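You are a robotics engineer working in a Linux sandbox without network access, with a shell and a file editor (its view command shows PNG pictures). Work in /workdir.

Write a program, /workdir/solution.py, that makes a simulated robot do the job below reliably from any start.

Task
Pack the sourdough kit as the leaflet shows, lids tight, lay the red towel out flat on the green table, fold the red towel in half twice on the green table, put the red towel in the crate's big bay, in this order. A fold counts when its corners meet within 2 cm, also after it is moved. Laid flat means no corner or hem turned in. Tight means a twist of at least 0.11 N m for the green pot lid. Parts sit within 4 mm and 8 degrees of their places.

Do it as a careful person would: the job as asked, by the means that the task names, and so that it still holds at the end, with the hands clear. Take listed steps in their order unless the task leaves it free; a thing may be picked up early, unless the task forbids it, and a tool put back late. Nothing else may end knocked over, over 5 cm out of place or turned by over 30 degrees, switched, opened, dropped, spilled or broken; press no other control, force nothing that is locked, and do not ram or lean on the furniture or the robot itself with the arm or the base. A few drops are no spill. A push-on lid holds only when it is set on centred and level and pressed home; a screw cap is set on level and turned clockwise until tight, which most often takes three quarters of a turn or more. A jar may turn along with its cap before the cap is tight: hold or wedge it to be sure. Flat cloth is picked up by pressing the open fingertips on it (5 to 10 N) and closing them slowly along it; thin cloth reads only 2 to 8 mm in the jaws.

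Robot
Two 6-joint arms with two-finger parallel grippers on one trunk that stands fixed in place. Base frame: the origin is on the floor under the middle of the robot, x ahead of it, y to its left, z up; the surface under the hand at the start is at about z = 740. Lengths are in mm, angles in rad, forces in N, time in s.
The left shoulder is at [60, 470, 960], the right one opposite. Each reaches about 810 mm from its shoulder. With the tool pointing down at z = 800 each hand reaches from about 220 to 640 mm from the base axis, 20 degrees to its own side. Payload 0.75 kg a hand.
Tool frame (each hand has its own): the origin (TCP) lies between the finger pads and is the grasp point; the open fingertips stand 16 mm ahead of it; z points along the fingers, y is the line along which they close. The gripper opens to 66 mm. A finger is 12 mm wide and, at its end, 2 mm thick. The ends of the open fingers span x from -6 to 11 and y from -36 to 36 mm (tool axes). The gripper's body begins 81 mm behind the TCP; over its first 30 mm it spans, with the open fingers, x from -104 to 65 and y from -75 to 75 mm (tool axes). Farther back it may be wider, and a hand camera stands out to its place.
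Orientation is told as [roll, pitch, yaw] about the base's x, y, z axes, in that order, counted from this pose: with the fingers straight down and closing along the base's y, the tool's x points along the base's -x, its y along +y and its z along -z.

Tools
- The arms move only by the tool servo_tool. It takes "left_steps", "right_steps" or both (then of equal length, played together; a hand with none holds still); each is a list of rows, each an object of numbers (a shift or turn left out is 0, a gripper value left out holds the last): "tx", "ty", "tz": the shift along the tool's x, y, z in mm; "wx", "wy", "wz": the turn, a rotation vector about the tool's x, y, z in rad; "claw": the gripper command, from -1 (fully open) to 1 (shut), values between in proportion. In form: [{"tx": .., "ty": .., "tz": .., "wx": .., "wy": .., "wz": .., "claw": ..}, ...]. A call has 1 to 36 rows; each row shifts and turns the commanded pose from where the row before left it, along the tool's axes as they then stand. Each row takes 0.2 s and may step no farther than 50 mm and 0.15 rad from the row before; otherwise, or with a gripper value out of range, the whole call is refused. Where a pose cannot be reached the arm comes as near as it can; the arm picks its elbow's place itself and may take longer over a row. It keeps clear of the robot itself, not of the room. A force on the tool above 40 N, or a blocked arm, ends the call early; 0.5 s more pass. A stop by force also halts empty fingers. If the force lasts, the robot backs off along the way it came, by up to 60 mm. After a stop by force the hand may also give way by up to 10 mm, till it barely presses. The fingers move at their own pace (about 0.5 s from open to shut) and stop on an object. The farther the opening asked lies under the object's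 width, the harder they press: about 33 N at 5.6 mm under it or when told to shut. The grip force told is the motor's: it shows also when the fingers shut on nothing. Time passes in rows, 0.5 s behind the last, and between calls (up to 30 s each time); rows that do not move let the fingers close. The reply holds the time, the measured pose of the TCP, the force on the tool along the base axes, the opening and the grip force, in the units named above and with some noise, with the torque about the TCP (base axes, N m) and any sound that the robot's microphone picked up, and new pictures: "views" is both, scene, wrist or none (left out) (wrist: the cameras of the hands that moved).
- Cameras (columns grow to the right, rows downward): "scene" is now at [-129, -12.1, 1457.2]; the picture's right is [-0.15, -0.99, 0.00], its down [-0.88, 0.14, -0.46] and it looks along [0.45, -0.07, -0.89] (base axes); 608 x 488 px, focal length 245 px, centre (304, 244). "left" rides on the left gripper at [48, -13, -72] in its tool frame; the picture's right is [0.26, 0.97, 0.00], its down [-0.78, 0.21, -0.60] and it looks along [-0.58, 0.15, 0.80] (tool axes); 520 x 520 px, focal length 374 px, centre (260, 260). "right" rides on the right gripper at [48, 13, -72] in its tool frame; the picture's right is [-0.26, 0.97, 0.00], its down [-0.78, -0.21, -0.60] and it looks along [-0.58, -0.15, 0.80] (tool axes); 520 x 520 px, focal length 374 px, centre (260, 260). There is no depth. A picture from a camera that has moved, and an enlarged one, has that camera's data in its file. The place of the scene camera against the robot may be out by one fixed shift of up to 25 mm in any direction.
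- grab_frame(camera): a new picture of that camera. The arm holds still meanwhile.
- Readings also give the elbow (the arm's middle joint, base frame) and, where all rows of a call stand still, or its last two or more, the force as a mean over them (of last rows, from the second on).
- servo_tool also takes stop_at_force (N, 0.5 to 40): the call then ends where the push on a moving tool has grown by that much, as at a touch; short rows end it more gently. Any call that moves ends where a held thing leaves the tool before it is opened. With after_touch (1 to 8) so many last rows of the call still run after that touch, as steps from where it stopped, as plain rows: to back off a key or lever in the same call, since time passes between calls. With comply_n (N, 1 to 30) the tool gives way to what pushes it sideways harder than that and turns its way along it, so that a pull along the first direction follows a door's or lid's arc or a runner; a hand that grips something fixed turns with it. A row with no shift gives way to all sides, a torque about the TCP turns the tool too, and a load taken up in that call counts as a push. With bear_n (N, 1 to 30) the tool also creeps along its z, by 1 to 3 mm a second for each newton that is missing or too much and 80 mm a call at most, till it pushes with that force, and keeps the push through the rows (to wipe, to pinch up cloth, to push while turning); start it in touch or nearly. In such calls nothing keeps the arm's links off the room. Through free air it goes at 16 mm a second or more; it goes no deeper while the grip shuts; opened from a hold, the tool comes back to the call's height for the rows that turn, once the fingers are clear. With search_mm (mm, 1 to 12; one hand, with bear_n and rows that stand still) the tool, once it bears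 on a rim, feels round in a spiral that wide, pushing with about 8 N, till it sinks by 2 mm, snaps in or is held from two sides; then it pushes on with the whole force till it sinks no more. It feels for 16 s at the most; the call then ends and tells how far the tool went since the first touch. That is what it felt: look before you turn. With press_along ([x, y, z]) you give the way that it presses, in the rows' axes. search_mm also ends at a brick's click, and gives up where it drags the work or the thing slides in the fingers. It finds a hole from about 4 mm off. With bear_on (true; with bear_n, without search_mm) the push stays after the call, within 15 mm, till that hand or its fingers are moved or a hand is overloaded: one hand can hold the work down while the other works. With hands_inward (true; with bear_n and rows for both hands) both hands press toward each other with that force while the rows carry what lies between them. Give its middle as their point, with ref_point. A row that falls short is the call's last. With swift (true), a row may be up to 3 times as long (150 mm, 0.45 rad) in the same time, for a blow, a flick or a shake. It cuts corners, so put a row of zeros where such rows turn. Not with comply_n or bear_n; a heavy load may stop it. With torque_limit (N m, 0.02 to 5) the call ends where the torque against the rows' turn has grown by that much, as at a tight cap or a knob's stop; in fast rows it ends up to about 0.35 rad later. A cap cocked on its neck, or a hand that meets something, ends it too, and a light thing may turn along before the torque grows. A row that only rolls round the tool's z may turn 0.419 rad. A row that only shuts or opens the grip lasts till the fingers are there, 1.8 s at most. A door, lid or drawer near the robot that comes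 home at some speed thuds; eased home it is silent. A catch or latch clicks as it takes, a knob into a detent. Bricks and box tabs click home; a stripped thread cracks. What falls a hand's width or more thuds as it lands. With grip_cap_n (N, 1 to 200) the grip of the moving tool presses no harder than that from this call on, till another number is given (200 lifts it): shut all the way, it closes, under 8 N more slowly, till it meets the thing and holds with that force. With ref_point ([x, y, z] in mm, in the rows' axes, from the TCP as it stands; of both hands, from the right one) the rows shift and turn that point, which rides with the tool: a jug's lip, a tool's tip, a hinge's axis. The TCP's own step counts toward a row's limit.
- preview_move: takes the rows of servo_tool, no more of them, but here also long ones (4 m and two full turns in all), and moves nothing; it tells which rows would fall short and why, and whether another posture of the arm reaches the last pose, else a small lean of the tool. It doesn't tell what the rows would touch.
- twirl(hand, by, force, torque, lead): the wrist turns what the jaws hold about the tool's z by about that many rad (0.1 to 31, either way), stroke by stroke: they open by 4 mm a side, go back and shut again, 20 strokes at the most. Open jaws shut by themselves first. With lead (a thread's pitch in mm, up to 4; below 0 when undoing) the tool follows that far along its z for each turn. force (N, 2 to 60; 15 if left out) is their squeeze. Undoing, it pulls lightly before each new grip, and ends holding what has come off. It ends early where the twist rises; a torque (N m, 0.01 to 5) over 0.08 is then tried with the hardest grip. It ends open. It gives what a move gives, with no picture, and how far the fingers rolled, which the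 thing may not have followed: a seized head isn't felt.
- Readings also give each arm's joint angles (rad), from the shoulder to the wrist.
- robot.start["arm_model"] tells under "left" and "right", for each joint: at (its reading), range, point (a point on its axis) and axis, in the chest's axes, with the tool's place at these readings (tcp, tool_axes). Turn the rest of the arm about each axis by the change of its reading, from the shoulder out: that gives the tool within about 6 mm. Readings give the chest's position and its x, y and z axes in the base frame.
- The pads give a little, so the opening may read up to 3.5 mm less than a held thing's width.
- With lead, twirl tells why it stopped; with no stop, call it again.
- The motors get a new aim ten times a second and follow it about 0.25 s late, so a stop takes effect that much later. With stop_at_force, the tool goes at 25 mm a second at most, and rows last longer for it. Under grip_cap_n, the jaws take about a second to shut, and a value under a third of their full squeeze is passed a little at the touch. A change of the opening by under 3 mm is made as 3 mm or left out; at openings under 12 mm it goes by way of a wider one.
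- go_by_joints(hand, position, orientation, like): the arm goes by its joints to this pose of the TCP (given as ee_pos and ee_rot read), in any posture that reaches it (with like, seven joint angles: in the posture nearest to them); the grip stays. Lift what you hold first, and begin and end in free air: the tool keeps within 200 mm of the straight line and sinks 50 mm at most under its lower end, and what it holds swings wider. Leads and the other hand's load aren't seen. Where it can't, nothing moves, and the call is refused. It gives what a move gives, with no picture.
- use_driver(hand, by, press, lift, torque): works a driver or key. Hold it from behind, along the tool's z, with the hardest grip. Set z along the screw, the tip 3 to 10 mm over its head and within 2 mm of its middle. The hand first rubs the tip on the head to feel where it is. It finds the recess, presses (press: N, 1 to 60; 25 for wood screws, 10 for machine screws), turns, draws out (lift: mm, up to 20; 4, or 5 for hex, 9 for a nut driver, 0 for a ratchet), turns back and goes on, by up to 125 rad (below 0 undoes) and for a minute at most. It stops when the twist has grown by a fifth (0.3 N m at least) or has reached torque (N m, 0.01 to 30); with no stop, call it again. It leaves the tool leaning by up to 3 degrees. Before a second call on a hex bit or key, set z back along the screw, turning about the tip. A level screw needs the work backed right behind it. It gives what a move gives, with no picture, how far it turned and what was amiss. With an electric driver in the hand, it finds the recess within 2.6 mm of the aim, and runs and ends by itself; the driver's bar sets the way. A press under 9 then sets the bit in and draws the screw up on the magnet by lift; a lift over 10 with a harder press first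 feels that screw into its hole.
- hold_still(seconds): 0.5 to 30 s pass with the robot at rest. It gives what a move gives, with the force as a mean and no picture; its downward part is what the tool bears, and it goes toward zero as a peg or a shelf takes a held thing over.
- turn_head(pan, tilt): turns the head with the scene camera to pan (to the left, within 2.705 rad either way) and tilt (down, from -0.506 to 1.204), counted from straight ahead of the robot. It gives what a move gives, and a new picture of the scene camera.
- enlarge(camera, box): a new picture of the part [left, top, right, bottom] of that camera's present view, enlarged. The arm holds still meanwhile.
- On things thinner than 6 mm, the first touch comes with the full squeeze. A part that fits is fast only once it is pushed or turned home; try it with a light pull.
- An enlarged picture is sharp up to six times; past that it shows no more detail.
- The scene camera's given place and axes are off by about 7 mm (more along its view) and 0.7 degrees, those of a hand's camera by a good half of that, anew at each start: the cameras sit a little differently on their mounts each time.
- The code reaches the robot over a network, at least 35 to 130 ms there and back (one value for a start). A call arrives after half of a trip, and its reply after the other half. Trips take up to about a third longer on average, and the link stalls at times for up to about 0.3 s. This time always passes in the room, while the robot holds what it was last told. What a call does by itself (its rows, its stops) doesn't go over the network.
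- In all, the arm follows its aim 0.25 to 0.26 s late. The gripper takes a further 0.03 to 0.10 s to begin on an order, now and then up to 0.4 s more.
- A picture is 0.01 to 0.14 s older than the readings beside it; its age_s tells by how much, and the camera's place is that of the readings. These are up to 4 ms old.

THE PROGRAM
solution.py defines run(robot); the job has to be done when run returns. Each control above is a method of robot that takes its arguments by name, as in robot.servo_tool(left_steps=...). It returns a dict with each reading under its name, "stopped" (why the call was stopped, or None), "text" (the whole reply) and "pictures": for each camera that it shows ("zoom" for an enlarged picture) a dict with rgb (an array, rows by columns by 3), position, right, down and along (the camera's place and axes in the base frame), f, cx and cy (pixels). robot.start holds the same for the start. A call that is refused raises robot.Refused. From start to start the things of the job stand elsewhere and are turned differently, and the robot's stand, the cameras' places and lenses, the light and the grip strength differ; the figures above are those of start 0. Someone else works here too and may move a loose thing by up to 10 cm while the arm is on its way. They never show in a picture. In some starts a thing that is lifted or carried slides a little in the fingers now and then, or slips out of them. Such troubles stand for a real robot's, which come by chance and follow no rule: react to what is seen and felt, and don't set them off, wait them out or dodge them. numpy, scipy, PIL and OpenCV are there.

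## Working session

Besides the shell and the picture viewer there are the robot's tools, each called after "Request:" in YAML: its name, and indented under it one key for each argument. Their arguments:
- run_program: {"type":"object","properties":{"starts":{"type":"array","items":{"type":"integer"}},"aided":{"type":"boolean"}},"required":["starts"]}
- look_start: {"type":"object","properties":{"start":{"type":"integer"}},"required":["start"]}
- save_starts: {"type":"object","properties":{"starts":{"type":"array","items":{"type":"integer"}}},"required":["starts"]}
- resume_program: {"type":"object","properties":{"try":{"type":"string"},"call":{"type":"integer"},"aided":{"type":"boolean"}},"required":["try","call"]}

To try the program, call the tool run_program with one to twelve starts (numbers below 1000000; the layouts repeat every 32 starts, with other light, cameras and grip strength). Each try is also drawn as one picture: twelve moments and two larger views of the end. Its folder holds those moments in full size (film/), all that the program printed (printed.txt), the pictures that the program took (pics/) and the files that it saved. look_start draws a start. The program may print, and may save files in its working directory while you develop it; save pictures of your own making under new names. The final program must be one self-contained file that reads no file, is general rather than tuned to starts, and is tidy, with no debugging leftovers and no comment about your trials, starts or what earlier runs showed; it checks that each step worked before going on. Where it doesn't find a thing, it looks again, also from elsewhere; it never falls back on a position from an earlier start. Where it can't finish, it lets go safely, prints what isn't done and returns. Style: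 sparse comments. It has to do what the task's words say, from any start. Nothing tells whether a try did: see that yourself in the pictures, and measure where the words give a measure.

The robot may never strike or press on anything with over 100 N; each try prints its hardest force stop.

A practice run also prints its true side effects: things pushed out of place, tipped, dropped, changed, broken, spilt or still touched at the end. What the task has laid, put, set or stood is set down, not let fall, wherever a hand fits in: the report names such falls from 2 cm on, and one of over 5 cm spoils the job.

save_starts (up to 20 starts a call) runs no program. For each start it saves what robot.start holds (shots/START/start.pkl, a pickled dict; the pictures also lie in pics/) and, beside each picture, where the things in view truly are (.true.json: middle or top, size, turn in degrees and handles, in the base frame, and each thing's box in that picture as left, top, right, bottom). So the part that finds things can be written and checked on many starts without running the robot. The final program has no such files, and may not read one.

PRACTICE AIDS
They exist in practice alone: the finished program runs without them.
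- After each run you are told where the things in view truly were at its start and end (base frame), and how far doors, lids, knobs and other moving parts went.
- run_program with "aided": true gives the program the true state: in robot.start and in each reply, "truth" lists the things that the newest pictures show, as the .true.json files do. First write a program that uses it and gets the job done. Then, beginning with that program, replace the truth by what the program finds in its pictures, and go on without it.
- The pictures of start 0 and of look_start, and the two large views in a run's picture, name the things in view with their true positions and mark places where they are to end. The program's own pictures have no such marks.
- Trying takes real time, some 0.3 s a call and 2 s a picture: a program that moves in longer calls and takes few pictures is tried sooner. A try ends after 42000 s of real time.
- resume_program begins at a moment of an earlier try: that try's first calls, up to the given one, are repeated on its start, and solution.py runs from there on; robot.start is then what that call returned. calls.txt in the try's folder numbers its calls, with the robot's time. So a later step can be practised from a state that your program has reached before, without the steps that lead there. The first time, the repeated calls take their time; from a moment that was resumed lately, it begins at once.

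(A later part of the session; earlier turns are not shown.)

View /workdir/runs/055_start145/film.png

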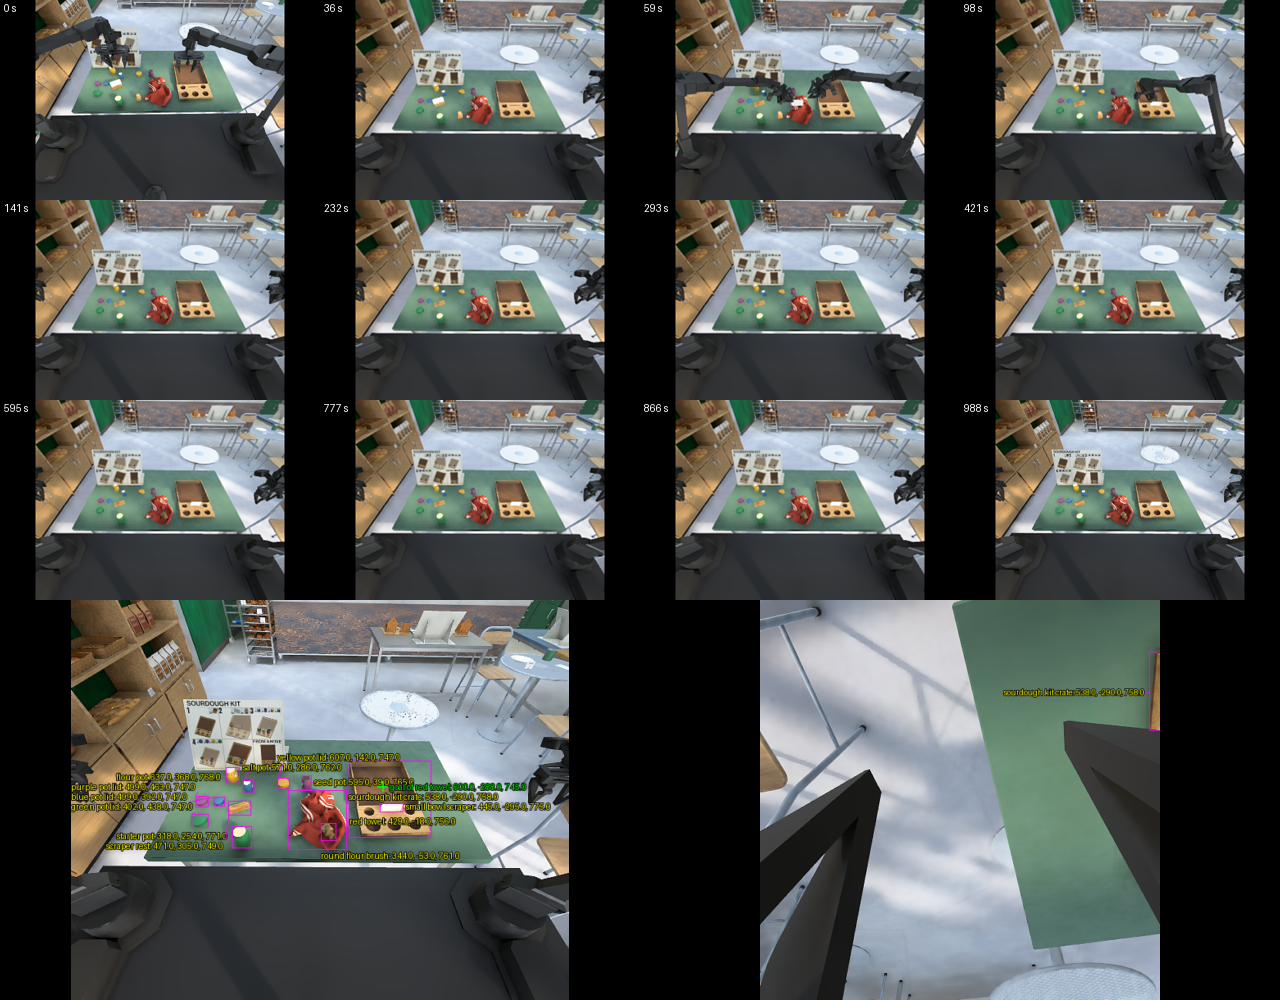

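View /workdir/runs/055_start148/film.png

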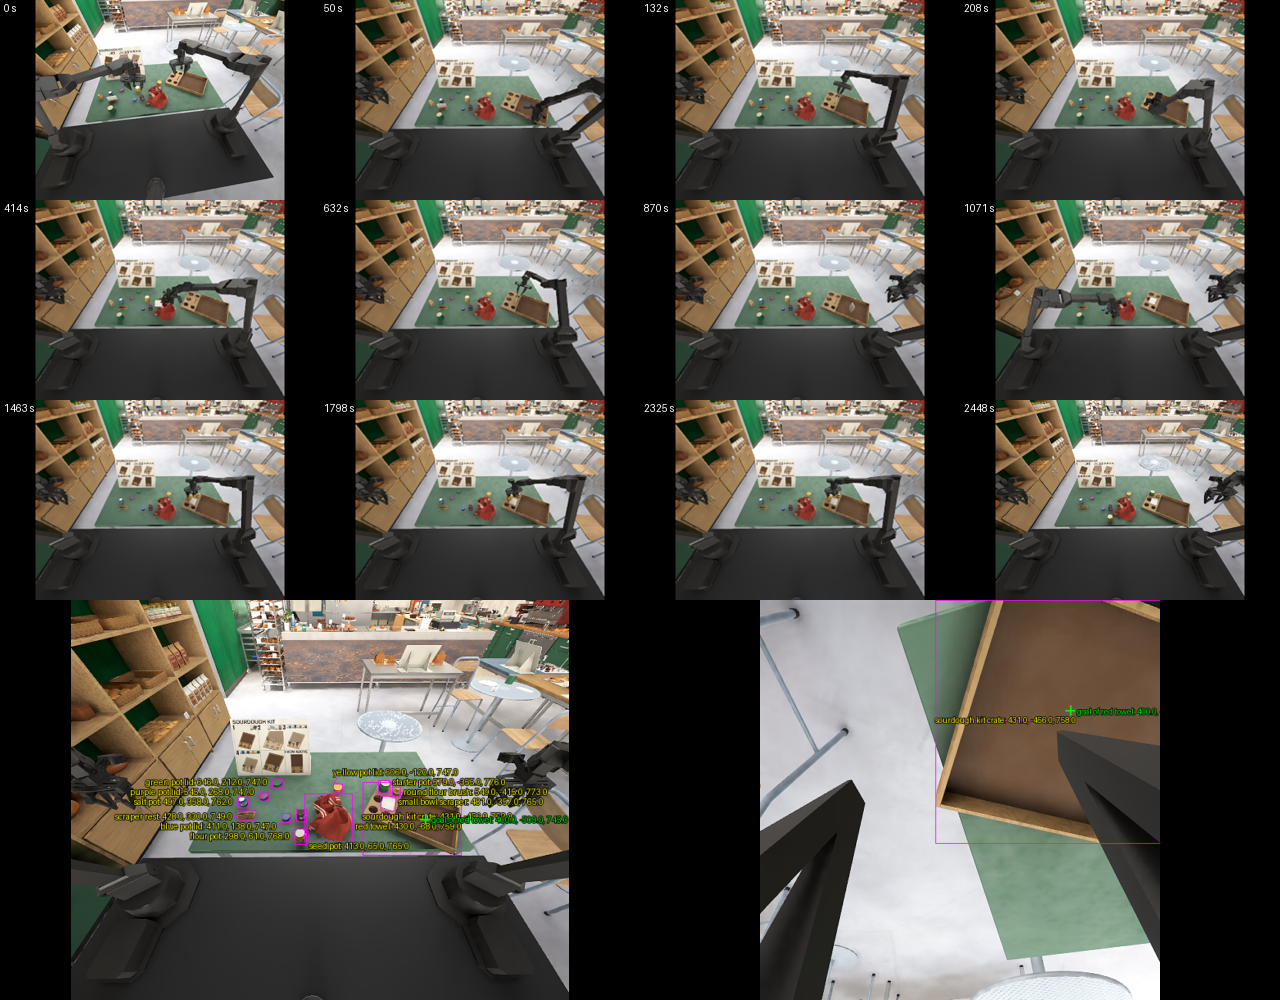

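View /workdir/runs/055_start151/film.png

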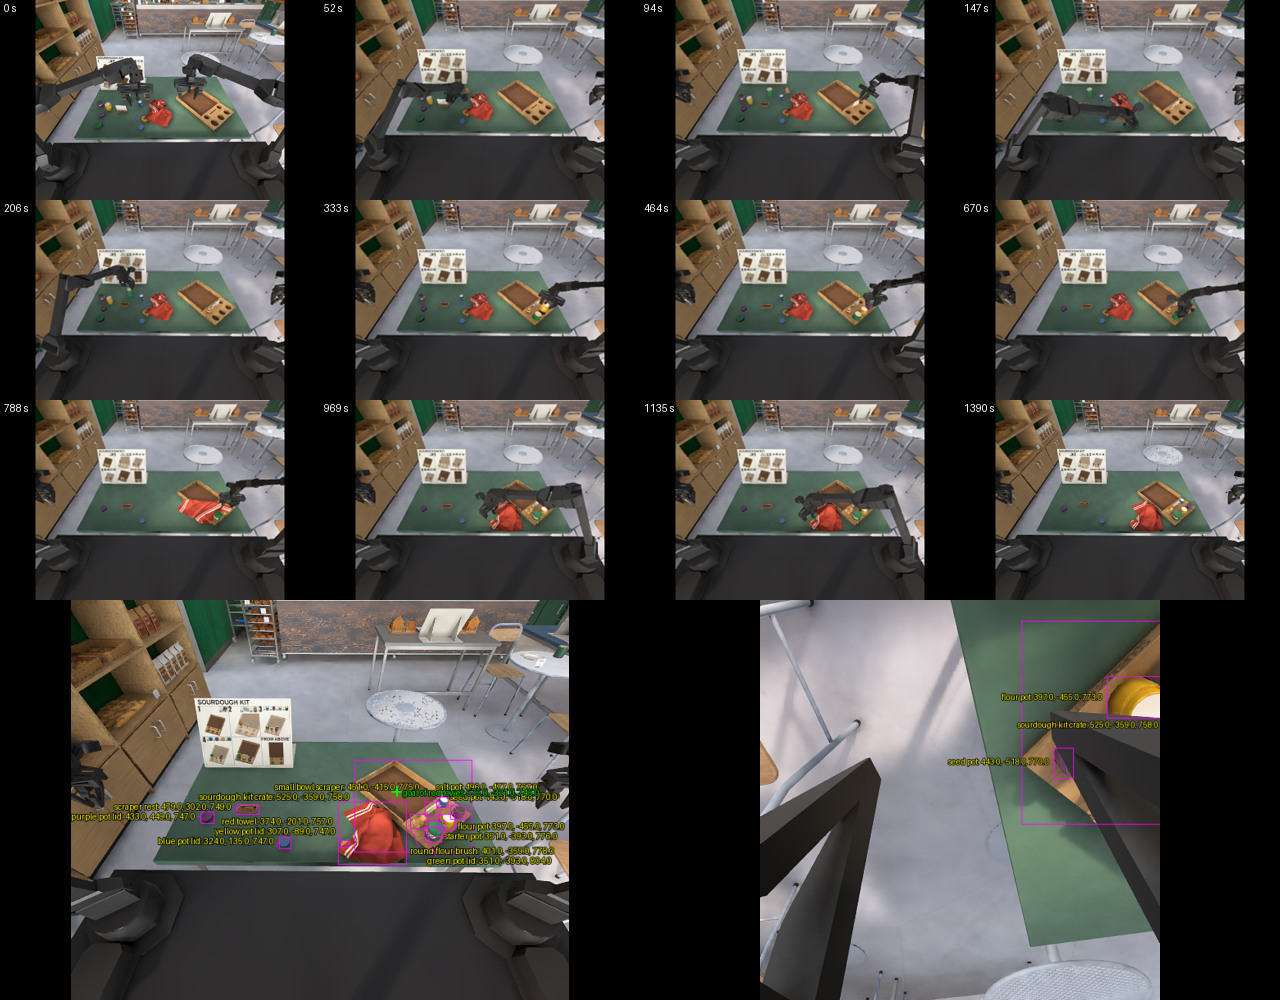

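```bash
cd /workdir; wc -l src/*.py; cat src/75_fold.py; cat src/90_run.py
```

```text
    97 src/10_geom.py
   415 src/20_view.py
    40 src/30_kin.py
   276 src/40_rig.py
   362 src/50_scene.py
    94 src/55_plan.py
   530 src/60_kit.py
   157 src/70_towel.py
   627 src/75_fold.py
    51 src/90_run.py
  2649 total
# ---------------------------------------------------------------- handling the towel

GAPE = 50.0
ONE_LAYER, TWO_LAYERS = 0.8, 2.75  # the least widths of pinches
Grasp = collections.namedtuple('Grasp', 'point way play')  # the fingers close along way, give or take play degrees


def tip_grasp(tip):
    """A pinch with the outer fingertip just inside the tip; at a true corner it closes across the long hem."""
    if tip.hem is None:
        return Grasp(tip.point - (GAPE / 2 + 10) * tip.out, -tip.out, 40 if tip.angle < 75 * DEG else 90)
    side = -np.sqrt(2) * tip.out - tip.hem
    way = unit(side + 0.18 * tip.hem)
    return Grasp(tip.point + 14 * tip.hem + 6 * side + GAPE / 2 * way, way, 20)


def limb(arm, T):
    """Points of the hand and the forearm."""
    q = arm.joints(T)
    elbow = arm.shoulder + spin(q[0] * Z) @ spin(q[1] * Y) @ UPPER
    core = np.vstack([np.linspace(carry(T, -110 * Z), wrist(T), 4), np.linspace(wrist(T), elbow, 10)])
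    return np.vstack([carry(T, hand_points(GAPE))] + [core + 35 * way for way in (X, Y, Z, -X, -Y, -Z)])


class Hands:
    """Pinches, carries and lets go of cloth."""

    def __init__(self, rig, scene):
        self.rig, self.scene = rig, scene
        self.holding = []  # the latest last

    def span(self):
        return norm(self.holding[0].tip - self.holding[-1].tip)

    def move(self, *legs, speed=210.0, rest=0):
        arrived = self.rig.go(*legs, speed=speed, rest=rest, touching=len(legs[0]) > 1)
        log('  moved', arrived, [(arm.side, arm.miss(T), arm.width, int(180 - tilt(T) / DEG), self.rig.reply[arm.side + '_ft_force']) for arm, T in legs[-1].items()])  #DBG
        if not arrived:
            self.jaws(self.holding, [0])
        if any(arm.width < ONE_LAYER for arm in self.holding):
            raise Trouble('the towel slipped out of the fingers')
        if not arrived:
            self.rig.go(legs[-1], speed=speed / 2)

    def jaws(self, arms, widths, shifts=None, before=None, **options):
        """Takes the fingers through the widths, briskly if the hands shift meanwhile; tells whether they got to the end."""
        rows = {arm: [{'claw': float(1 - 2 * width / OPEN)} for width in widths] for arm in arms}
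        for arm, shift in (shifts or {}).items():
            path = [shifted(arm.aim, (k + 1) / len(widths) * shift) for k in range(len(widths))]
            for row, step in zip(rows[arm], arm.rows(path)):
                row.update(step)
        return self.rig.play({arm: before[arm] + rows[arm] for arm in rows} if before else rows, **options)

    def descents(self, poses, force):
        return {arm: arm.path(shifted(T, 8 * Z), 90) + arm.path(arm.pressing(force, T), 70, shifted(T, 8 * Z))
                for arm, T in poses.items()}

    def bear(self, poses, force):
        self.rig.follow(self.descents(poses, force), touching=True)

    def approach(self, poses, gape):
        if any(arm.strain(T) > 1.1 for arm, T in poses.items()):
            raise Trouble('the towel cannot be reached')
        self.jaws(poses, [gape])
        Relief(self.scene, 'towel').travel({arm: shifted(T, 40 * Z) for arm, T in poses.items()}, 0)

    def level(self):
        """Touches the table with each fingertip, to learn at which roll both bear alike."""
        relief, poses, heights = Relief(self.scene), {}, []
        for arm in self.rig.arms:
            spots = [pose([x, arm.sign * y, TABLE], downward(-arm.sign * 60 * DEG)) @ pose(-TIP)
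                     for x in range(350, 540, 30) for y in range(120, 440, 30) if abs(arm.sign * y - self.scene.table.foot[1]) < 540]
            poses[arm] = min(spots, key=lambda T: relief.cost(arm, shifted(T, Z), hand_points(OPEN)))
        self.jaws(poses, [OPEN])
        relief.travel({arm: shifted(T, 20 * Z) for arm, T in poses.items()}, 0)
        for side in (1, -1):
            tip = TIP + side * (OPEN / 2 + 2) * Y
            self.bear({arm: T @ pose(tip, spin(side * 3 * DEG * X)) @ pose(-tip) for arm, T in poses.items()}, 9)
            heights.append([carry(arm.tool, tip)[2] for arm in poses])
        for arm, roll in zip(poses, np.subtract(*heights) / (OPEN + 4)):
            log('level', arm.side, '%.2f' % (roll / DEG), heights, arm.tip)  #DBG
            arm.correct_roll(roll * (abs(roll) < 1.5 * DEG))
        self.withdraw(poses, 130)

    def gather(self, poses, ways, gape, force, stride=5, **options):
        """The outer fingertips gather the cloth along the ways, or with no way both do; the jaws close by stride a row."""
        shut = {arm: shifted(T, gape / 2 * ways[arm]) for arm, T in poses.items()}
        paths = self.descents(poses, force)
        for _ in range(3):
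            shifts = {arm: gape / 2 * ways[arm] for arm in poses if ways[arm].any()}
            widths = np.linspace(gape, 0, 2 + int(gape / stride))[1:]
            if self.jaws(poses, widths, shifts, self.rig.rows(paths, rest=3), **options):
                break
            gape = max(arm.width for arm in poses)
            paths = {arm: [arm.pressing(force, arm.tool)] for arm in poses}
        else:
            self.jaws(poses, [0])
        for arm, T in shut.items(): log('pinch', arm.side, carry(T, TIP), 'lean %.0f' % (180 - tilt(T) / DEG), arm.miss(T), arm.width, gape, force)  #DBG
        return shut

    def pinch(self, poses, ways, gape, forces=(9,), least=ONE_LAYER, **closing):
        """Tries with each of the forces till all hands have caught cloth of the least width; tells whether they did."""
        thin = poses
        for again, force in enumerate(forces):
            if again:
                self.bear(thin, 12)
                self.jaws(thin, np.linspace(12, gape, 4))
            shut = self.gather(thin, ways, gape, force, **closing)
            self.rig.go({arm: shifted(T, 12 * Z) for arm, T in shut.items()}, speed=50, grip_cap_n=200)
            log('  raised', [(arm.side, arm.width) for arm in poses])  #DBG
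            thin = {arm: T for arm, T in poses.items() if arm.width < least}
            if not thin:
                break
        self.holding += poses
        return not thin

    def smooth_out(self, poses, ways, gape, pull=0):
        """Opens the fingers while they bear down, the outer ones against the ways, which spreads the pleats again.

        Before that they draw the cloth between the hands taut by pull."""
        self.bear(poses, 6)
        if pull:
            self.rig.follow({arm: arm.path(arm.pressing(6, shifted(T, -pull * ways[arm])), 40, arm.aim)
                             for arm, T in poses.items()}, touching=True)
            log('  pulled', pull, [(arm.side, arm.miss(T)) for arm, T in poses.items()])  #DBG
        self.jaws(poses, np.linspace(12, gape, 6), {arm: -(gape / 2 + 4) * way for arm, way in ways.items()})
        log('  smoothed', [(arm.side, arm.miss(T), arm.width) for arm, T in poses.items()])  #DBG
        self.withdraw(poses)

    def slip_off(self, way, by=18):
        """The leading fingers open a little, and the others tip the pleat over that way."""
        self.jaws(self.holding, (12, 16, 16), {arm: 5 * way for arm in self.holding})
        self.rig.go({arm: shifted(arm.tool, 9 * Z) for arm in self.holding})
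        self.jaws(self.holding, (20, 25, 30), {arm: (by + 7) * way for arm in self.holding})
        self.jaws(self.holding, (30, 30, GAPE), {arm: 40 * Z for arm in self.holding})
        self.withdraw(self.holding)

    def let_go(self, arms):
        """Lowers what these hands hold, and opens them there."""
        relief, goals = Relief(self.scene, 'towel'), {}
        for arm in set(arms) & set(self.holding):
            room = -relief.depths(carry(arm.tool, hand_points(GAPE)))[2]
            if room > 30:
                goals[arm] = reaching(arm, arm.tip - (room - 15) * Z, arm.tool[:3, :3])
        if goals:
            self.rig.go(goals)
        self.jaws(arms, [GAPE])
        self.withdraw(arms)

    def withdraw(self, arms, rise=20):
        self.holding = [arm for arm in self.holding if arm not in arms]
        raised = {arm: shifted(arm.tool, rise * Z) for arm in arms}
        self.rig.go(raised, {arm: T @ pose(-40 * Z) for arm, T in raised.items()}, speed=130)
        self.rig.park(arms)


class Drape:
    """The towel as both hands hold it on a line, with cloth that long hanging from them.

    The line is given by its middle and by the bearing across it, away from the robot."""

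    def __init__(self, hands, length, edge=0, gape=GAPE, **pinching):
        self.hands, self.arms, self.gape, self.pinching = hands, hands.rig.arms, gape, pinching
        self.length, self.drop, self.edge = length, length + 12, edge
        self.middle = self.angle = self.span = None
        self.flung = False

    def poses(self, middle, angle, wider=0):
        along = heading(angle + np.pi / 2)
        return {arm: self.hand(arm, middle + arm.sign * (self.span / 2 + wider) * along, angle) for arm in self.arms}

    def hand(self, arm, point, angle):
        """Close together the hands lean apart, the nearer one more. On the table the fingertips stay level."""
        lean = np.interp(self.span, (170, 290), (1, 0)) * (25 + 9 * arm.sign * np.sin(angle))
        yaw = angle - arm.sign * np.pi / 2
        R = spin(5 * DEG * self.edge * heading(angle - np.pi / 2)) @ downward(yaw, lean * DEG)
        if point[2] < TABLE + 4:
            return reaching(arm, point, R, 0, yaw + np.pi * (np.cos(yaw - arm.radial(point)) < 0), 0.88)
        spare = (30 if self.flung and point[2] > TABLE + 80 else 10) * heading(arm.radial(point))
        return shifted(reaching(arm, point + spare, R, 0, angle if self.flung else None, 0.8), -spare)

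    def ways(self):
        return {arm: self.edge * heading(self.angle) for arm in self.arms}

    def approach(self, left, right):
        self.middle, self.span = np.r_[(left + right)[:2] / 2, TABLE + 2], max(norm(left - right), 130)
        self.angle = bearing(np.cross(left - right, Z))
        if any(arm.strain(T) > 1.1 for arm, T in self.poses(self.middle, self.angle).items()):
            raise Trouble('the towel cannot be reached')
        self.hands.approach(self.poses(self.middle + 30 * Z, self.angle, 30 * (self.span < 250)), self.gape)

    def pick_up(self):
        poses, ways = self.poses(self.middle, self.angle), self.ways()
        self.hands.move({arm: shifted(T, 35 * Z) for arm, T in poses.items()}, speed=120)
        held = self.hands.pinch(poses, ways, self.gape, **self.pinching)
        left, right = (carry(poses[arm], TIP) + self.gape / 2 * ways[arm] for arm in self.arms)
        self.middle, self.span = (left + right) / 2 + 12 * Z, norm(left - right)
        if held:
            self.span *= 1.022
            self.sweep(self.middle, self.angle, *[(0.3 * z * self.edge, z) for z in (70, self.drop + 40)])
        else:
            self.smooth_out()
            self.gape = min(self.gape + 4, GAPE)
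        return held

    def sweep(self, origin, angle, *offsets, speed=150, rest=0):
        """Takes the line through places given by how far they lie behind and above the origin."""
        legs = []
        for behind, above in offsets:
            middle = origin + behind * heading(angle) + above * Z
            count = int(max(norm(middle - self.middle) / (0.2 * speed), abs(angle - self.angle) / 0.09)) + 2
            legs += list(map(self.poses, np.linspace(self.middle, middle, count), np.linspace(self.angle, angle, count)))[1:]
            self.middle, self.angle = middle, angle
        self.hands.move(*legs, speed=240, rest=rest)

    def comb(self):
        """Draws the hanging cloth over the edge of the plate, so that all its hems curl away from the robot."""
        drop, back = self.drop, 10 * np.sqrt(self.drop - 25)
        snap(self.hands.rig, 'lifted')  #DBG
        self.sweep(np.array([PLATE[0], 0, PLATE[1]]), 0, (50, drop - 55), (-back, drop - 50), (20 - back, drop + 15), (90, drop + 15))

    def lay(self, end, angle, lead, edge=NEAR):
        """Lays the cloth down toward the end, where that edge is to be.

        It lands too far off by lead and is drawn up low over the ground, which makes all its layers taut."""
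        drop = self.drop
        landing = [(drop - 22, drop + 55), (drop, drop + 40), (drop, drop + 7), (drop - 55, drop - 25),
                   (.45 * drop - 5, .63 * drop), (.18 * drop - 5, .33 * drop), (10, 24), (-2, 8), (-lead, 7)]
        landing = np.add(landing, (lead, 0)) * (edge, 1)
        self.sweep(end, angle, landing[0])
        self.sweep(end, angle, *landing[1:3], speed=100, rest=2)
        snap(self.hands.rig, 'hung')  #DBG
        self.sweep(end, angle, *landing[3:], speed=120)
        snap(self.hands.rig, 'laid')  #DBG

    def fling(self, end):
        """Swings the cloth away and draws it briskly down to the end, so that all its layers land trailing."""
        swing = np.array([(50, 1.08), (155, 1.08), (260, 1.04), (142, .7), (42, .28), (15, .19)]) * (1, self.drop)
        self.flung = True
        self.sweep(end, 0, swing[0] + (0, 25), swing[0], rest=3)
        snap(self.hands.rig, 'hung')  #DBG
        middles = [end + (behind, 0, above) for behind, above in swing[1:]]
        legs = [self.poses(middle, 0) for middle in middles]
        self.hands.rig.follow({arm: [leg[arm] for leg in legs] for arm in self.arms}, touching=True, swift=True)
        log('  flung', self.hands.rig.reply['time_s'], [(arm.miss(T), arm.width) for arm, T in legs[-1].items()])  #DBG
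        self.middle = middles[-1]
        self.sweep(end, 0, (4, 12), (-6, 7), speed=80)
        snap(self.hands.rig, 'laid')  #DBG

    def smooth_out(self):
        self.span -= 4
        self.hands.smooth_out(self.poses(np.r_[self.middle[:2], TABLE + 2], self.angle), self.ways(), self.gape)


class Sheet(Drape):
    """The open towel, held by the corners of its near or its far edge. Far out the hands lean off the leaflet."""

    turned_over = False

    def hand(self, arm, point, angle):
        yaw = angle + arm.sign * self.edge * (135 if self.turned_over else 45) * DEG
        toward = yaw if self.edge == FAR and not self.turned_over else None
        return reaching(arm, point, downward(yaw), np.interp(point[0], (430, 520), (0, 22)), toward)

    def ways(self):
        return {arm: self.edge * heading(self.angle - arm.sign * self.edge * 45 * DEG) for arm in self.arms}

    def stretch(self):
        """Moves the hands apart till the hem holds them back."""
        while self.span < min(self.hands.span() + 8, LONG - 60):
            self.span += 12
            self.sweep(self.middle, self.angle, (0, 0))
        log('stretched', self.span, self.hands.span())  #DBG
        self.span = self.hands.span() + 2


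class Folder:
    """Works in a lane of the table to the left of the crate; its origin is the middle of the flat towel's near hem."""
< truncated lines 291-397 >
...ds.span() < span - 8:
                break
            span += 20
        log('span', span, self.hands.span())  #DBG
        return {arm: middle + arm.sign * (self.hands.span() / 2 + 1) for arm in self.rig.arms}

    def hanging_length(self):
        try:
            outline, top = self.look(), self.hands.holding[0].tip
        except Trouble:
            return 200  # too short to hang into the picture
        eye, lowest = outline.view.eye, outline.extreme(-X).point
        bottom = eye + (lowest - eye) * (top[0] - 8 - eye[0]) / (lowest[0] - eye[0])
        log('length', top[2] - bottom[2], top)  #DBG
        return np.clip(top[2] - bottom[2], 150, 490)

    def trail(self):
        """Lets the towel hang and draws it away over the table, so that its lowest part trails toward the robot."""
        holding, self.scene.towel[:] = self.hands.holding, 0
        top = max(arm.tip[2] for arm in holding) + 60
        self.hands.move({arm: reaching(arm, np.r_[arm.tip[:2], top], arm.tool[:3, :3]) for arm in holding})
        if len(holding) == 1:
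            lanes = [{holding[0]: holding[0].sign * y} for y in (70, 0, 0, 40, 130)]
            self.hands.move(self.hanging(390, lanes.pop(0), 540), rest=3)
        else:
            lanes = [self.stretch()] * 4
        length = self.hanging_length()
        self.hands.move(self.hanging(232, lanes[0], length + 35), rest=3)
        self.hands.move(*[self.hanging(x, ys, length + z, 24)
                          for (x, z), ys in zip(((240, 15), (410, -65), (583, -290)), lanes[1:])], speed=160)

    def lift(self, drape, plan, height=2):
        """Lifts the towel by the two points that plan(outline, deeper) gives, farther in after each miss."""
        for deeper in (0, 2, 4, 6):
            outline = self.look(height)
            drape.approach(*plan(outline, deeper))
            if outline.has_moved(self.picture()):
                log('MOVED')  #DBG
                self.rig.park()
            elif drape.pick_up():
                return drape
        raise Trouble('the fingers miss the towel')

    def spread(self, outline, held, edge):
        """Lifts the towel by the corners of one edge and lays it out so that they form that or the other edge."""
        def plan(outline, deeper):
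            left, right = (tip.point for tip in outline.ends(held))
            along = (26 + deeper) * unit(left - right)
            return np.array([left - along, right + along]) + held * np.cross(along, Z)

        depth = SHORT if held == edge else np.clip(outline.sides[1::2].max(), SHORT - 50, SHORT)
        sheet = self.lift(Sheet(self.hands, depth - 44, held), plan)
        if outline.hem(held)[0] < LONG - 12:
            sheet.stretch()
        sheet.turned_over = held != edge
        if edge == NEAR:
            sheet.comb()
        sheet.lay(self.origin + (44 if edge == NEAR else depth - 44) * X, 0, 5, edge)
        if sheet.turned_over:
            self.hands.let_go(self.rig.arms)
        else:
            sheet.smooth_out()

    def iron(self, outline, corners, pull=0, height=2):
        """Strokes flat a corner for each hand: the inner fingertip pins the cloth, the outer one skims over it."""
        relief, poses, ways = Relief(self.scene, 'towel'), {}, {}
        for k in corners:
            arm, corner, lack = self.rig.arms[k < 2], outline.corners[k], outline.lacks()[k]
            way = unit(outline.corners.mean(0) - corner)
            inside = np.clip(lack + max(44, lack + 8), 56, 130)
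            cost, T = self.pinching(arm, Grasp(corner + (inside - 35) * way, way, 30), relief)
            if cost < np.inf and all(norm(gap(T, other)[:3]) > 220 for other in poses.values()):
                ways[arm] = way = unit(T[:3, 1] * (T[:3, 1] @ way))
                poses[arm] = pose(corner + inside * way, spin(3 * DEG * np.cross(Z, way)) @ T[:3, :3]) @ pose(-TIP)
        if not poses:
            return outline
        self.hands.approach(poses, 0)
        self.hands.smooth_out(poses, ways, 62, pull * (len(poses) == 2))
        return self.look(height)

    def smooth(self, outline, landed):
        """Irons the corners of the edge that landed last; a towel in shape is drawn taut and ironed crosswise."""
        if not outline.measures(LONG, SHORT, 32):
            return self.iron(outline, [k for k in ((0, 3) if landed == NEAR else (1, 2)) if outline.ears()[k]])
        for pair in ([0, 2], [1, 3]):
            slack = np.hypot(LONG, SHORT) - norm(np.subtract(*outline.corners[pair]))
            lacks = outline.lacks()
            outline = self.iron(outline, pair, np.clip(slack / 2, 0, 12) + 5)
            outline = self.iron(outline, [k for k in pair if outline.ears()[k] and outline.lacks()[k] < lacks[k] - 5])
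        return outline

    def neaten(self, outline):
        """Lifts the open towel by a sound edge and lays it out anew; tells whether it got flat.

        A corner that neither ironing nor combing brings out is tucked under, so the towel is then turned over."""
        moves = [(FAR, FAR)]
        while True:
            landed = -moves[-1][1]
            outline = self.smooth(outline, landed)
            ears = outline.ears()
            log('NEATEN', landed, ears, outline.is_whole(NEAR), outline.is_whole(FAR), '%.0f' % outline.hem(landed)[0], outline.is_flat())  #DBG
            hems = [outline.hem(edge)[0] for edge in (landed, -landed)]
            hopeless = outline.area < 0.55 or hems[0] < 0.7 * LONG or len(moves) > (2 if max(hems) < LONG - 40 else 6)
            if outline.is_flat() or hopeless:
                return outline.is_flat()
            large = ears & (outline.lacks() > 15)
            in_vain = moves[-1] == (NEAR, NEAR) and (ears.any() or moves[-2] == (NEAR, NEAR))
            if outline.is_whole(NEAR) and not large[[0, 3]].any() and not in_vain:
                moves.append((NEAR, NEAR))
            elif ears.any() and outline.measures(LONG, SHORT, 20) and moves[-1] != (FAR, NEAR):
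                moves.append((FAR, NEAR))
            else:
                moves.append((landed, landed))
            log('SPREAD', {(1, 1): 'N', (-1, 1): 'X', (-1, -1): 'F'}[moves[-1]])  #DBG
            self.spread(outline, *moves[-1])
            outline = self.look()

    def flatten(self, deadline):
        setbacks = 0
        while time.time() < deadline and setbacks < 5:
            try:
                outline = self.look()
                if self.hands.holding:
                    self.regrip(outline)
                elif self.folds and not setbacks:
                    self.peel()
                elif outline.lies_open() and self.neaten(outline):
                    return
                else:
                    self.pinch(self.first_grip)
                setbacks = self.folds = 0
            except Trouble:
                log('TROUBLE', _sys.exc_info()[1])  #DBG
                keepers = [arm for arm in self.hands.holding if arm.width > ONE_LAYER and not setbacks][:1]
                self.hands.let_go([arm for arm in self.rig.arms if arm not in keepers])
                setbacks += 1
                if not keepers:
                    self.scene.survey()
            while self.hands.holding:
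                try:
                    self.trail()
                    break
                except Trouble:
                    log('TROUBLE', _sys.exc_info()[1])  #DBG
                    self.hands.let_go(sorted(self.hands.holding, key=lambda arm: arm.width)[:1])
        raise Trouble('the towel does not lie flat')

    def take_off_crate(self):
        """Moves the towel to the lane if it lies in or on the crate."""
        if (footprint(carry(self.scene.crate.T, 0.9 * CRATE_CORNERS)) * self.scene.towel > 0).sum() > 200:
            self.pinch(self.first_grip)
            arm, self.folds = self.hands.holding[0], 0
            way = (min(arm.tip[0], 480), arm.tip[1], 200), (380, 0, 400), (400, 110, 200)
            self.hands.move(*[self.hanging(x, {arm: y}, z) for x, y, z in way])
            self.hands.let_go([arm])
            self.scene.survey()

    def halve(self, drape, sides, margins, beyond):
        """Lifts the towel from just beyond the middles of two sides, so that both halves hang."""
        def plan(outline, deeper):
            left, right = outline.middles()[sides]
            along = unit(left - right)
            return np.array([left - (margins[0] + deeper) * along, right + margins[1] * along]) + beyond * np.cross(along, Z)

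        return self.lift(drape, plan, 3)

    def fold_lengthwise(self):
        """Leaves the doubled towel aslant, so that each hand reaches the middle of one long side."""
        x, angle = max(self.origin[0] + 52, 355), 25 * DEG
        drape = self.halve(Drape(self.hands, (SHORT - GAPE) / 2, gape=38, stride=8), [3, 1], (18, 18), 6.5)
        drape.comb()
        drape.lay(np.array([x, 0.4 * x - 50, TABLE]) + GAPE / 2 * heading(angle), angle, 15)
        self.hands.slip_off(-heading(angle))
        self.folds = 1
        outline = self.iron(self.look(4), [1, 2], height=4)
        log('fold1', np.int32(outline.stripe_depths(*outline.corners[[1, 2]])), outline.ears(), outline.is_whole(FAR))  #DBG
        if not outline.is_halved():
            raise Trouble('the first fold is uneven')

    def fold_across(self):
        """Leaves the new crease toward the robot. To catch both layers takes a firm push and one slow stroke."""
        drape = Drape(self.hands, (LONG - GAPE) / 2, forces=(20, 23, 26), least=TWO_LAYERS, stride=OPEN, grip_cap_n=45)
        self.halve(drape, [2, 0], (24, 12), 7)
        drape.comb()
        drape.fling(np.array([self.origin[0] + 48, 40, TABLE]))
        both_layers = self.rig.left.width > TWO_LAYERS
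        self.hands.slip_off(-X)
        self.folds = 2
        outline = self.look(8)
        log('fold2', both_layers, '%.0f' % outline.notch(), np.int32(sorted(cv2.minAreaRect(np.float32(outline.points[:, :2]))[1])))  #DBG
        if not (both_layers and outline.is_quartered(11) and outline.flaw() < 15 and outline.notch() < 27):
            raise Trouble('the second fold is uneven')

    def towing(self, arm, T, way):
        """The tool poses that tow the folded towel, held at the edge that faces that way, over the wall into the bay."""
        C, angle, past = self.scene.crate.T, bearing(way), -np.inf
        axle, path = carry(T, TIP) - 130 * way, []
        while past < 203:
            turn = wrap(bearing(carry(C, (carry(inverse(C), axle)[1] - 110) * Y) - axle) - angle)
            angle += np.clip(turn, -0.1, 0.1)
            axle = axle + min(14, 205 - past) * heading(angle) * (abs(turn) < 0.3)
            point = axle + 130 * heading(angle)
            past = 195 - carry(inverse(C), point)[1]
            point[2] = TABLE + np.interp(past, (-110, -30, 25, 80, 130, 196), (14, 85, 85, 52, 42, 13))
            path.append(reaching(arm, point, spin((angle - bearing(way)) * Z) @ T[:3, :3]))
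        return path

    def take_crease(self, arm, outline, facing, inside):
        """Pinches the middle of the crease that faces about that way; returns the way it faces and the hand's axes.

        The inner fingertip lands that far inside the crease; a lean takes the outer one down to the table."""
        sides = zip(np.roll(outline.corners, 1, 0), outline.corners)
        way, middle = max(((np.cross(unit(b - a), Z), (a + b) / 2) for a, b in sides), key=lambda side: side[0] @ facing)
        R, gape = spin(12 * DEG * np.cross(Z, way)) @ downward(bearing(way) + np.pi / 2), inside + 16
        outward = max(np.cross(way, (Z, -Z)), key=heading(arm.radial(middle)).dot)
        T = shifted(reaching(arm, middle - inside * way - 12 * Z, R, 0, bearing(outward), 0.8), gape / 2 * way)
        self.hands.approach({arm: T}, gape)
        if outline.has_moved(self.picture()) or not self.hands.pinch({arm: T}, {arm: -way}, gape, least=TWO_LAYERS + 0.2):
            raise Trouble('the fingers miss the folded towel')
        return way, R

    def tow(self, arm, way, R):
        self.hands.move(*[{arm: T} for T in self.towing(arm, pose(arm.tip, R) @ pose(-TIP), way)], speed=160)
        snap(self.rig, 'towed')  #DBG
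        self.hands.slip_off(-self.scene.crate.T[:3, 1], 12)

    def stow(self):
        arm, facing = self.rig.right, -X
        for inside in (37, 37, 42, 34, 40, 37):
            self.scene.survey()
            outline = self.look(14)
            in_bay = (np.abs(carry(inverse(self.scene.crate.T), outline.points) - Crate.BAY) < 135).all(1)
            if not outline.is_quartered(30 if in_bay.any() else 15) or in_bay.any() != in_bay.all():
                break
            if in_bay.all():
                return
            try:
                self.tow(arm, *self.take_crease(arm, outline, facing, inside))
            except Trouble:
                log('TROUBLE', _sys.exc_info()[1])  #DBG
                facing = -arm.tool[:3, 1] if self.hands.holding else facing
                self.hands.let_go([arm])
        raise Trouble('the towel does not lie folded in the bay')
# ---------------------------------------------------------------- the job

PATIENCE = 15000.0  # seconds of real time after which the towel is not begun again


def put_towel_away(scene, packer, folder, deadline):
    """Begins again with laying the towel out whenever a later step comes out wrong."""
    with contextlib.suppress(Trouble):
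        packer.set_rest_aside()
        folder.hands.level()
    for tries_left in reversed(range(12)):
        try:
            folder.take_off_crate()
            packer.push_crate_aside()
            checkpoint(scene, 'aside')  #DBG
            folder.flatten(deadline)
            checkpoint(scene, 'flat')  #DBG
            folder.fold_lengthwise()
            checkpoint(scene, 'fold1')  #DBG
            folder.fold_across()
            checkpoint(scene, 'fold2')  #DBG
            return folder.stow()
        except Trouble:
            log('TOWEL TROUBLE', _sys.exc_info()[1])  #DBG
            folder.hands.let_go(scene.rig.arms)
            scene.survey()
            if not tries_left or time.time() > deadline:
                raise


def run(robot):
    rig, deadline = Rig(robot), time.time() + PATIENCE
    scene = Scene(rig)
    packer, folder = Packer(rig, scene), Folder(rig, scene)
    undone = 'the kit is not packed, and the towel is not folded and put away'
    try:
        scene.survey()
        gauge(scene)  #DBG
        scene.calibrate()
        packer.pack()
        checkpoint(scene, 'packed')  #DBG
        undone = 'the towel is not folded and put away'
        put_towel_away(scene, packer, folder, deadline)
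        print('Done: the kit is packed, and the folded towel lies in the bay.')
    except Trouble as trouble:
        print(f'Not done: {undone} ({trouble}).')
    try:
        packer.let_go()
        packer.put_rest_back()
    except Trouble as trouble:
        print(f'Not done: tidying up ({trouble}).')
```

```bash
cd /workdir; cat src/70_towel.py
```

```text
# ---------------------------------------------------------------- seeing the towel

LONG, SHORT = 393.0, 353.0
STRIPES = 34.0  # their distance from the long hems
NEAR, FAR = 1, -1
Tip = collections.namedtuple('Tip', 'point out angle hem')


def quadrangle(points):
    """The near right, far right, far left and near left corner, from a line fitted to each side."""
    box = np.c_[cv2.boxPoints(cv2.minAreaRect(np.float32(points[:, :2]))), points[:4, 2]]
    box = box[np.argsort([bearing(corner - box.mean(0)) for corner in box])]
    lines = []
    for a, b in zip(np.roll(box, 1, 0), box):
        along, inward = unit(b - a), np.cross(Z, unit(b - a))
        s, depth = (points - a) @ along, (points - a) @ inward
        near = (np.abs(s / norm(b - a) - 0.5) < 0.38) & (depth < 0.4 * depth.max())
        slope, offset = stats.siegelslopes(depth[near], s[near]) if near.sum() > 20 else (0, 0)
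        normal = inward - slope * along
        lines.append(np.r_[normal[:2], -offset - normal @ a])
    meets = np.cross(lines, np.roll(lines, -1, 0))
    return np.c_[meets[:, :2] / meets[:, 2:], box[:, 2]]


class Outline:
    """The towel's outline in a scene picture, cast on the plane at z, and its pointed places."""

    def __init__(self, view, z=TABLE + 2):
        self.red = red = morph(view.tint('red') > 0.5, cv2.MORPH_OPEN, 1)
        pale = (view.tint('table') < 0.3) & (view.rgb[..., 1] > 0.9 * np.median(view.rgb[..., 1]))
        self.view, self.stripes = view, np.float32(pale & ~red & morph(red, cv2.MORPH_CLOSE, 14))
        patches = blobs(morph(red | (self.stripes > 0), cv2.MORPH_CLOSE, 4), 3000)
        if not patches:
            raise Trouble('the towel is not in view')
        pixels = max(cv2.findContours(np.uint8(patches[0]), cv2.RETR_EXTERNAL, cv2.CHAIN_APPROX_NONE)[0], key=len)
        points = ndimage.gaussian_filter1d(view.onto(pixels[:, 0], z), 1.5, axis=0, mode='wrap')
        run = np.r_[0, np.cumsum(norm(np.diff(points, axis=0), axis=1))]
        self.points = np.stack([np.interp(np.arange(0, run[-1], 2.0), run, column) for column in points.T], 1)
        self.area = cv2.contourArea(np.float32(self.points[:, :2])) / (LONG * SHORT)
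        self.corners = quadrangle(self.points)
        self.sides = norm(self.corners - np.roll(self.corners, 1, 0), axis=1)  # near, right, far, left
        before, after = (unit(np.roll(self.points, 18 * way, 0) - np.roll(self.points, 3 * way, 0)) for way in (1, -1))
        angles = np.arctan2(np.cross(after, before)[:, 2], (before * after).sum(1)) % (2 * np.pi)
        bulge = self.points - ndimage.gaussian_filter1d(self.points, 8, axis=0, mode='wrap')
        height = norm(bulge, axis=1) * (angles < 140 * DEG)
        peaks = (height > 2) & (height == ndimage.maximum_filter1d(height, 25, mode='wrap'))
        self.tips = [self.tip(k, -unit(before[k] + after[k]), angles[k]) for k in np.flatnonzero(peaks)]
        show_outline(view, self)  #DBG

    def tip(self, k, out, angle):
        """The stripes run beside the long hem, so they end in the other edge of a true corner."""
        inside = np.roll(self.points, -k, 0) - 9 * out
        before, after = (sample(self.stripes, self.view.project(inside[way * np.arange(4, 23)])).mean() for way in (-1, 1))
        is_corner = abs(before - after) > 0.15 and 60 * DEG < angle < 125 * DEG
        hem = spin(np.sign(before - after) * 135 * DEG * Z) @ out if is_corner else None
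        return Tip(self.points[k] + 1.5 * out, out, angle, hem)

    def extreme(self, way):
        """The tip that sticks out farthest that way."""
        point = self.points[(self.points @ way).argmax()]
        close = self.points[norm(self.points - point, axis=1) < 45]
        return min([tip for tip in self.tips if norm(tip.point - point) < 25]
                   + [Tip(point, unit(point - close.mean(0)), np.pi, None)], key=lambda tip: tip.angle)

    def trailing(self, arm):
        return self.extreme(unit([-1, 0.45 * arm.sign, 0]))

    def hem_end(self, hold):
        """The corner at the other end of the long hem that is held at that point, if its stripes show that it lies on top."""
        start, contour = self.view.onto(self.view.project(hold), self.points[0, 2]), np.float32(self.points[:, :2])
        for patch in blobs(morph(self.stripes, cv2.MORPH_CLOSE, 7), 1500):
            points = self.view.onto(np.argwhere(patch)[:, ::-1], start[2])
            far = norm(points - start, axis=1)
            end = points[far > far.max() - 5].mean(0)
            hem = unit(points[far > far.max() - 100].mean(0) - end)
            spans = far.min() < min(130, far.max() - 170) and 250 < norm(end - hold) < 380
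            if spans and hem @ unit(start - end) > 0.75 and end[0] < hold[0] - 90:
                side = min(np.cross(hem, (Z, -Z)), key=lambda side: cv2.pointPolygonTest(contour, (end + 70 * hem + 50 * side)[:2], True))
                corner = Tip(end + STRIPES * side - 2 * hem, unit(side - hem), np.pi / 2, hem)
                return corner if cv2.pointPolygonTest(contour, corner.point[:2], True) > -12 else corner._replace(point=end + 12 * side)

    def ends(self, edge):
        """The left and the right tip of the near or the far edge."""
        return [self.extreme(unit([-edge, side, 0])) for side in (1, -1)]

    def middles(self):
        """The places on the near, right, far and left side that lie halfway between the very tips of the corners."""
        before, after = (unit(self.corners - np.roll(self.corners, way, 0)) for way in (1, -1))
        tips = np.array([self.points[far > far.max() - 3].mean(0) for far in unit(before + after) @ self.points.T])
        halfway = (tips + np.roll(tips, 1, 0)) / 2
        edge = self.points[cKDTree(self.points).query(halfway, 21)[1]].mean(1)
        return edge + ((halfway - edge) * before).sum(1, keepdims=True) * before

    def has_moved(self, view):
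        return (morph(view.tint('red') > 0.5, cv2.MORPH_OPEN, 2) & ~morph(self.red, cv2.MORPH_DILATE, 6)).sum() > 800

    def stripe_depths(self, left, right):
        """How far the stripes lie behind the edge between the two points, at places along it; 0 where none show."""
        edge = self.points[cKDTree(self.points).query(np.linspace(left, right, 16)[1:-1])[1]]
        depths = np.arange(0, 80, 2.0)
        marks = sample(self.stripes, self.view.project(edge[:, None] + depths[:, None] * np.cross(unit(left - right), Z)))
        return (marks.sum(1) > 3) * (marks @ depths) / (marks.sum(1) + 1e-6)

    def hem(self, edge):
        """The length of that edge, and the depths of the stripes behind it."""
        left, right = (tip.point for tip in self.ends(edge)[::edge])
        return norm(left - right), self.stripe_depths(left, right)

    def lies_open(self):
        """Whether it is spread with a long hem toward the robot, turned in or not."""
        left, right = (tip.point for tip in self.ends(NEAR))
        length, depths = self.hem(NEAR)
        return self.area > 0.55 and length > max(0.7 * LONG, 2.4 * abs(left[0] - right[0])) and (depths > 0).mean() > 0.7

    def is_whole(self, edge):
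        """Whether that edge is a long hem in its full length."""
        length, depths = self.hem(edge)
        off = np.abs(depths - STRIPES)
        return abs(length - LONG) < 18 and (off < 9).mean() > 0.75 and (off[depths > 0] < 15).all()

    def lacks(self):
        """How far the cloth stays short of each corner."""
        return cKDTree(self.points).query(self.corners)[0]

    def ears(self):
        """Which corners are turned in."""
        tips = [self.extreme(unit(corner - self.corners.mean(0))) for corner in self.corners]
        return np.array([tip.angle for tip in tips]) / DEG + self.lacks() > 118

    def flaw(self):
        """How far it strays from a four-sided shape."""
        sides = np.vstack([np.linspace(a, b, 30) for a, b in zip(np.roll(self.corners, 1, 0), self.corners)])
        return cKDTree(self.points).query(sides)[0].max()

    def measures(self, width, depth, tolerance):
        return np.abs(self.sides - (width, depth, width, depth)).max() < tolerance

    def is_halved(self):
        """Layers that lie askew make the open side longer than the crease."""
        return (self.measures(LONG, SHORT / 2 - 7, 10) and self.flaw() < 16 and not self.ears()[1:3].any()
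                and self.is_whole(FAR))

    def is_quartered(self, play):
        """Halves that lie askew make it wider than the doubled towel."""
        width, length = sorted(cv2.minAreaRect(np.float32(self.points[:, :2]))[1])
        return width < SHORT / 2 + play and length < LONG / 2 + 10 + play and self.flaw() < 19 and self.area > 0.233

    def notch(self):
        """How far apart the corners of the layers show at the far left."""
        corner = self.corners[2]
        a, b = unit(corner - self.corners[[1, 3]])
        close = self.points[norm(self.points - corner, axis=1) < 48]
        return norm(close[(close @ (a + 0.45 * b)).argmax()] - close[(close @ (b + 0.45 * a)).argmax()])

    def is_flat(self):
        return (self.measures(LONG, SHORT + 3, 15) and self.flaw() < 15 and not self.ears().any()
                and self.is_whole(NEAR) and self.is_whole(FAR))
```

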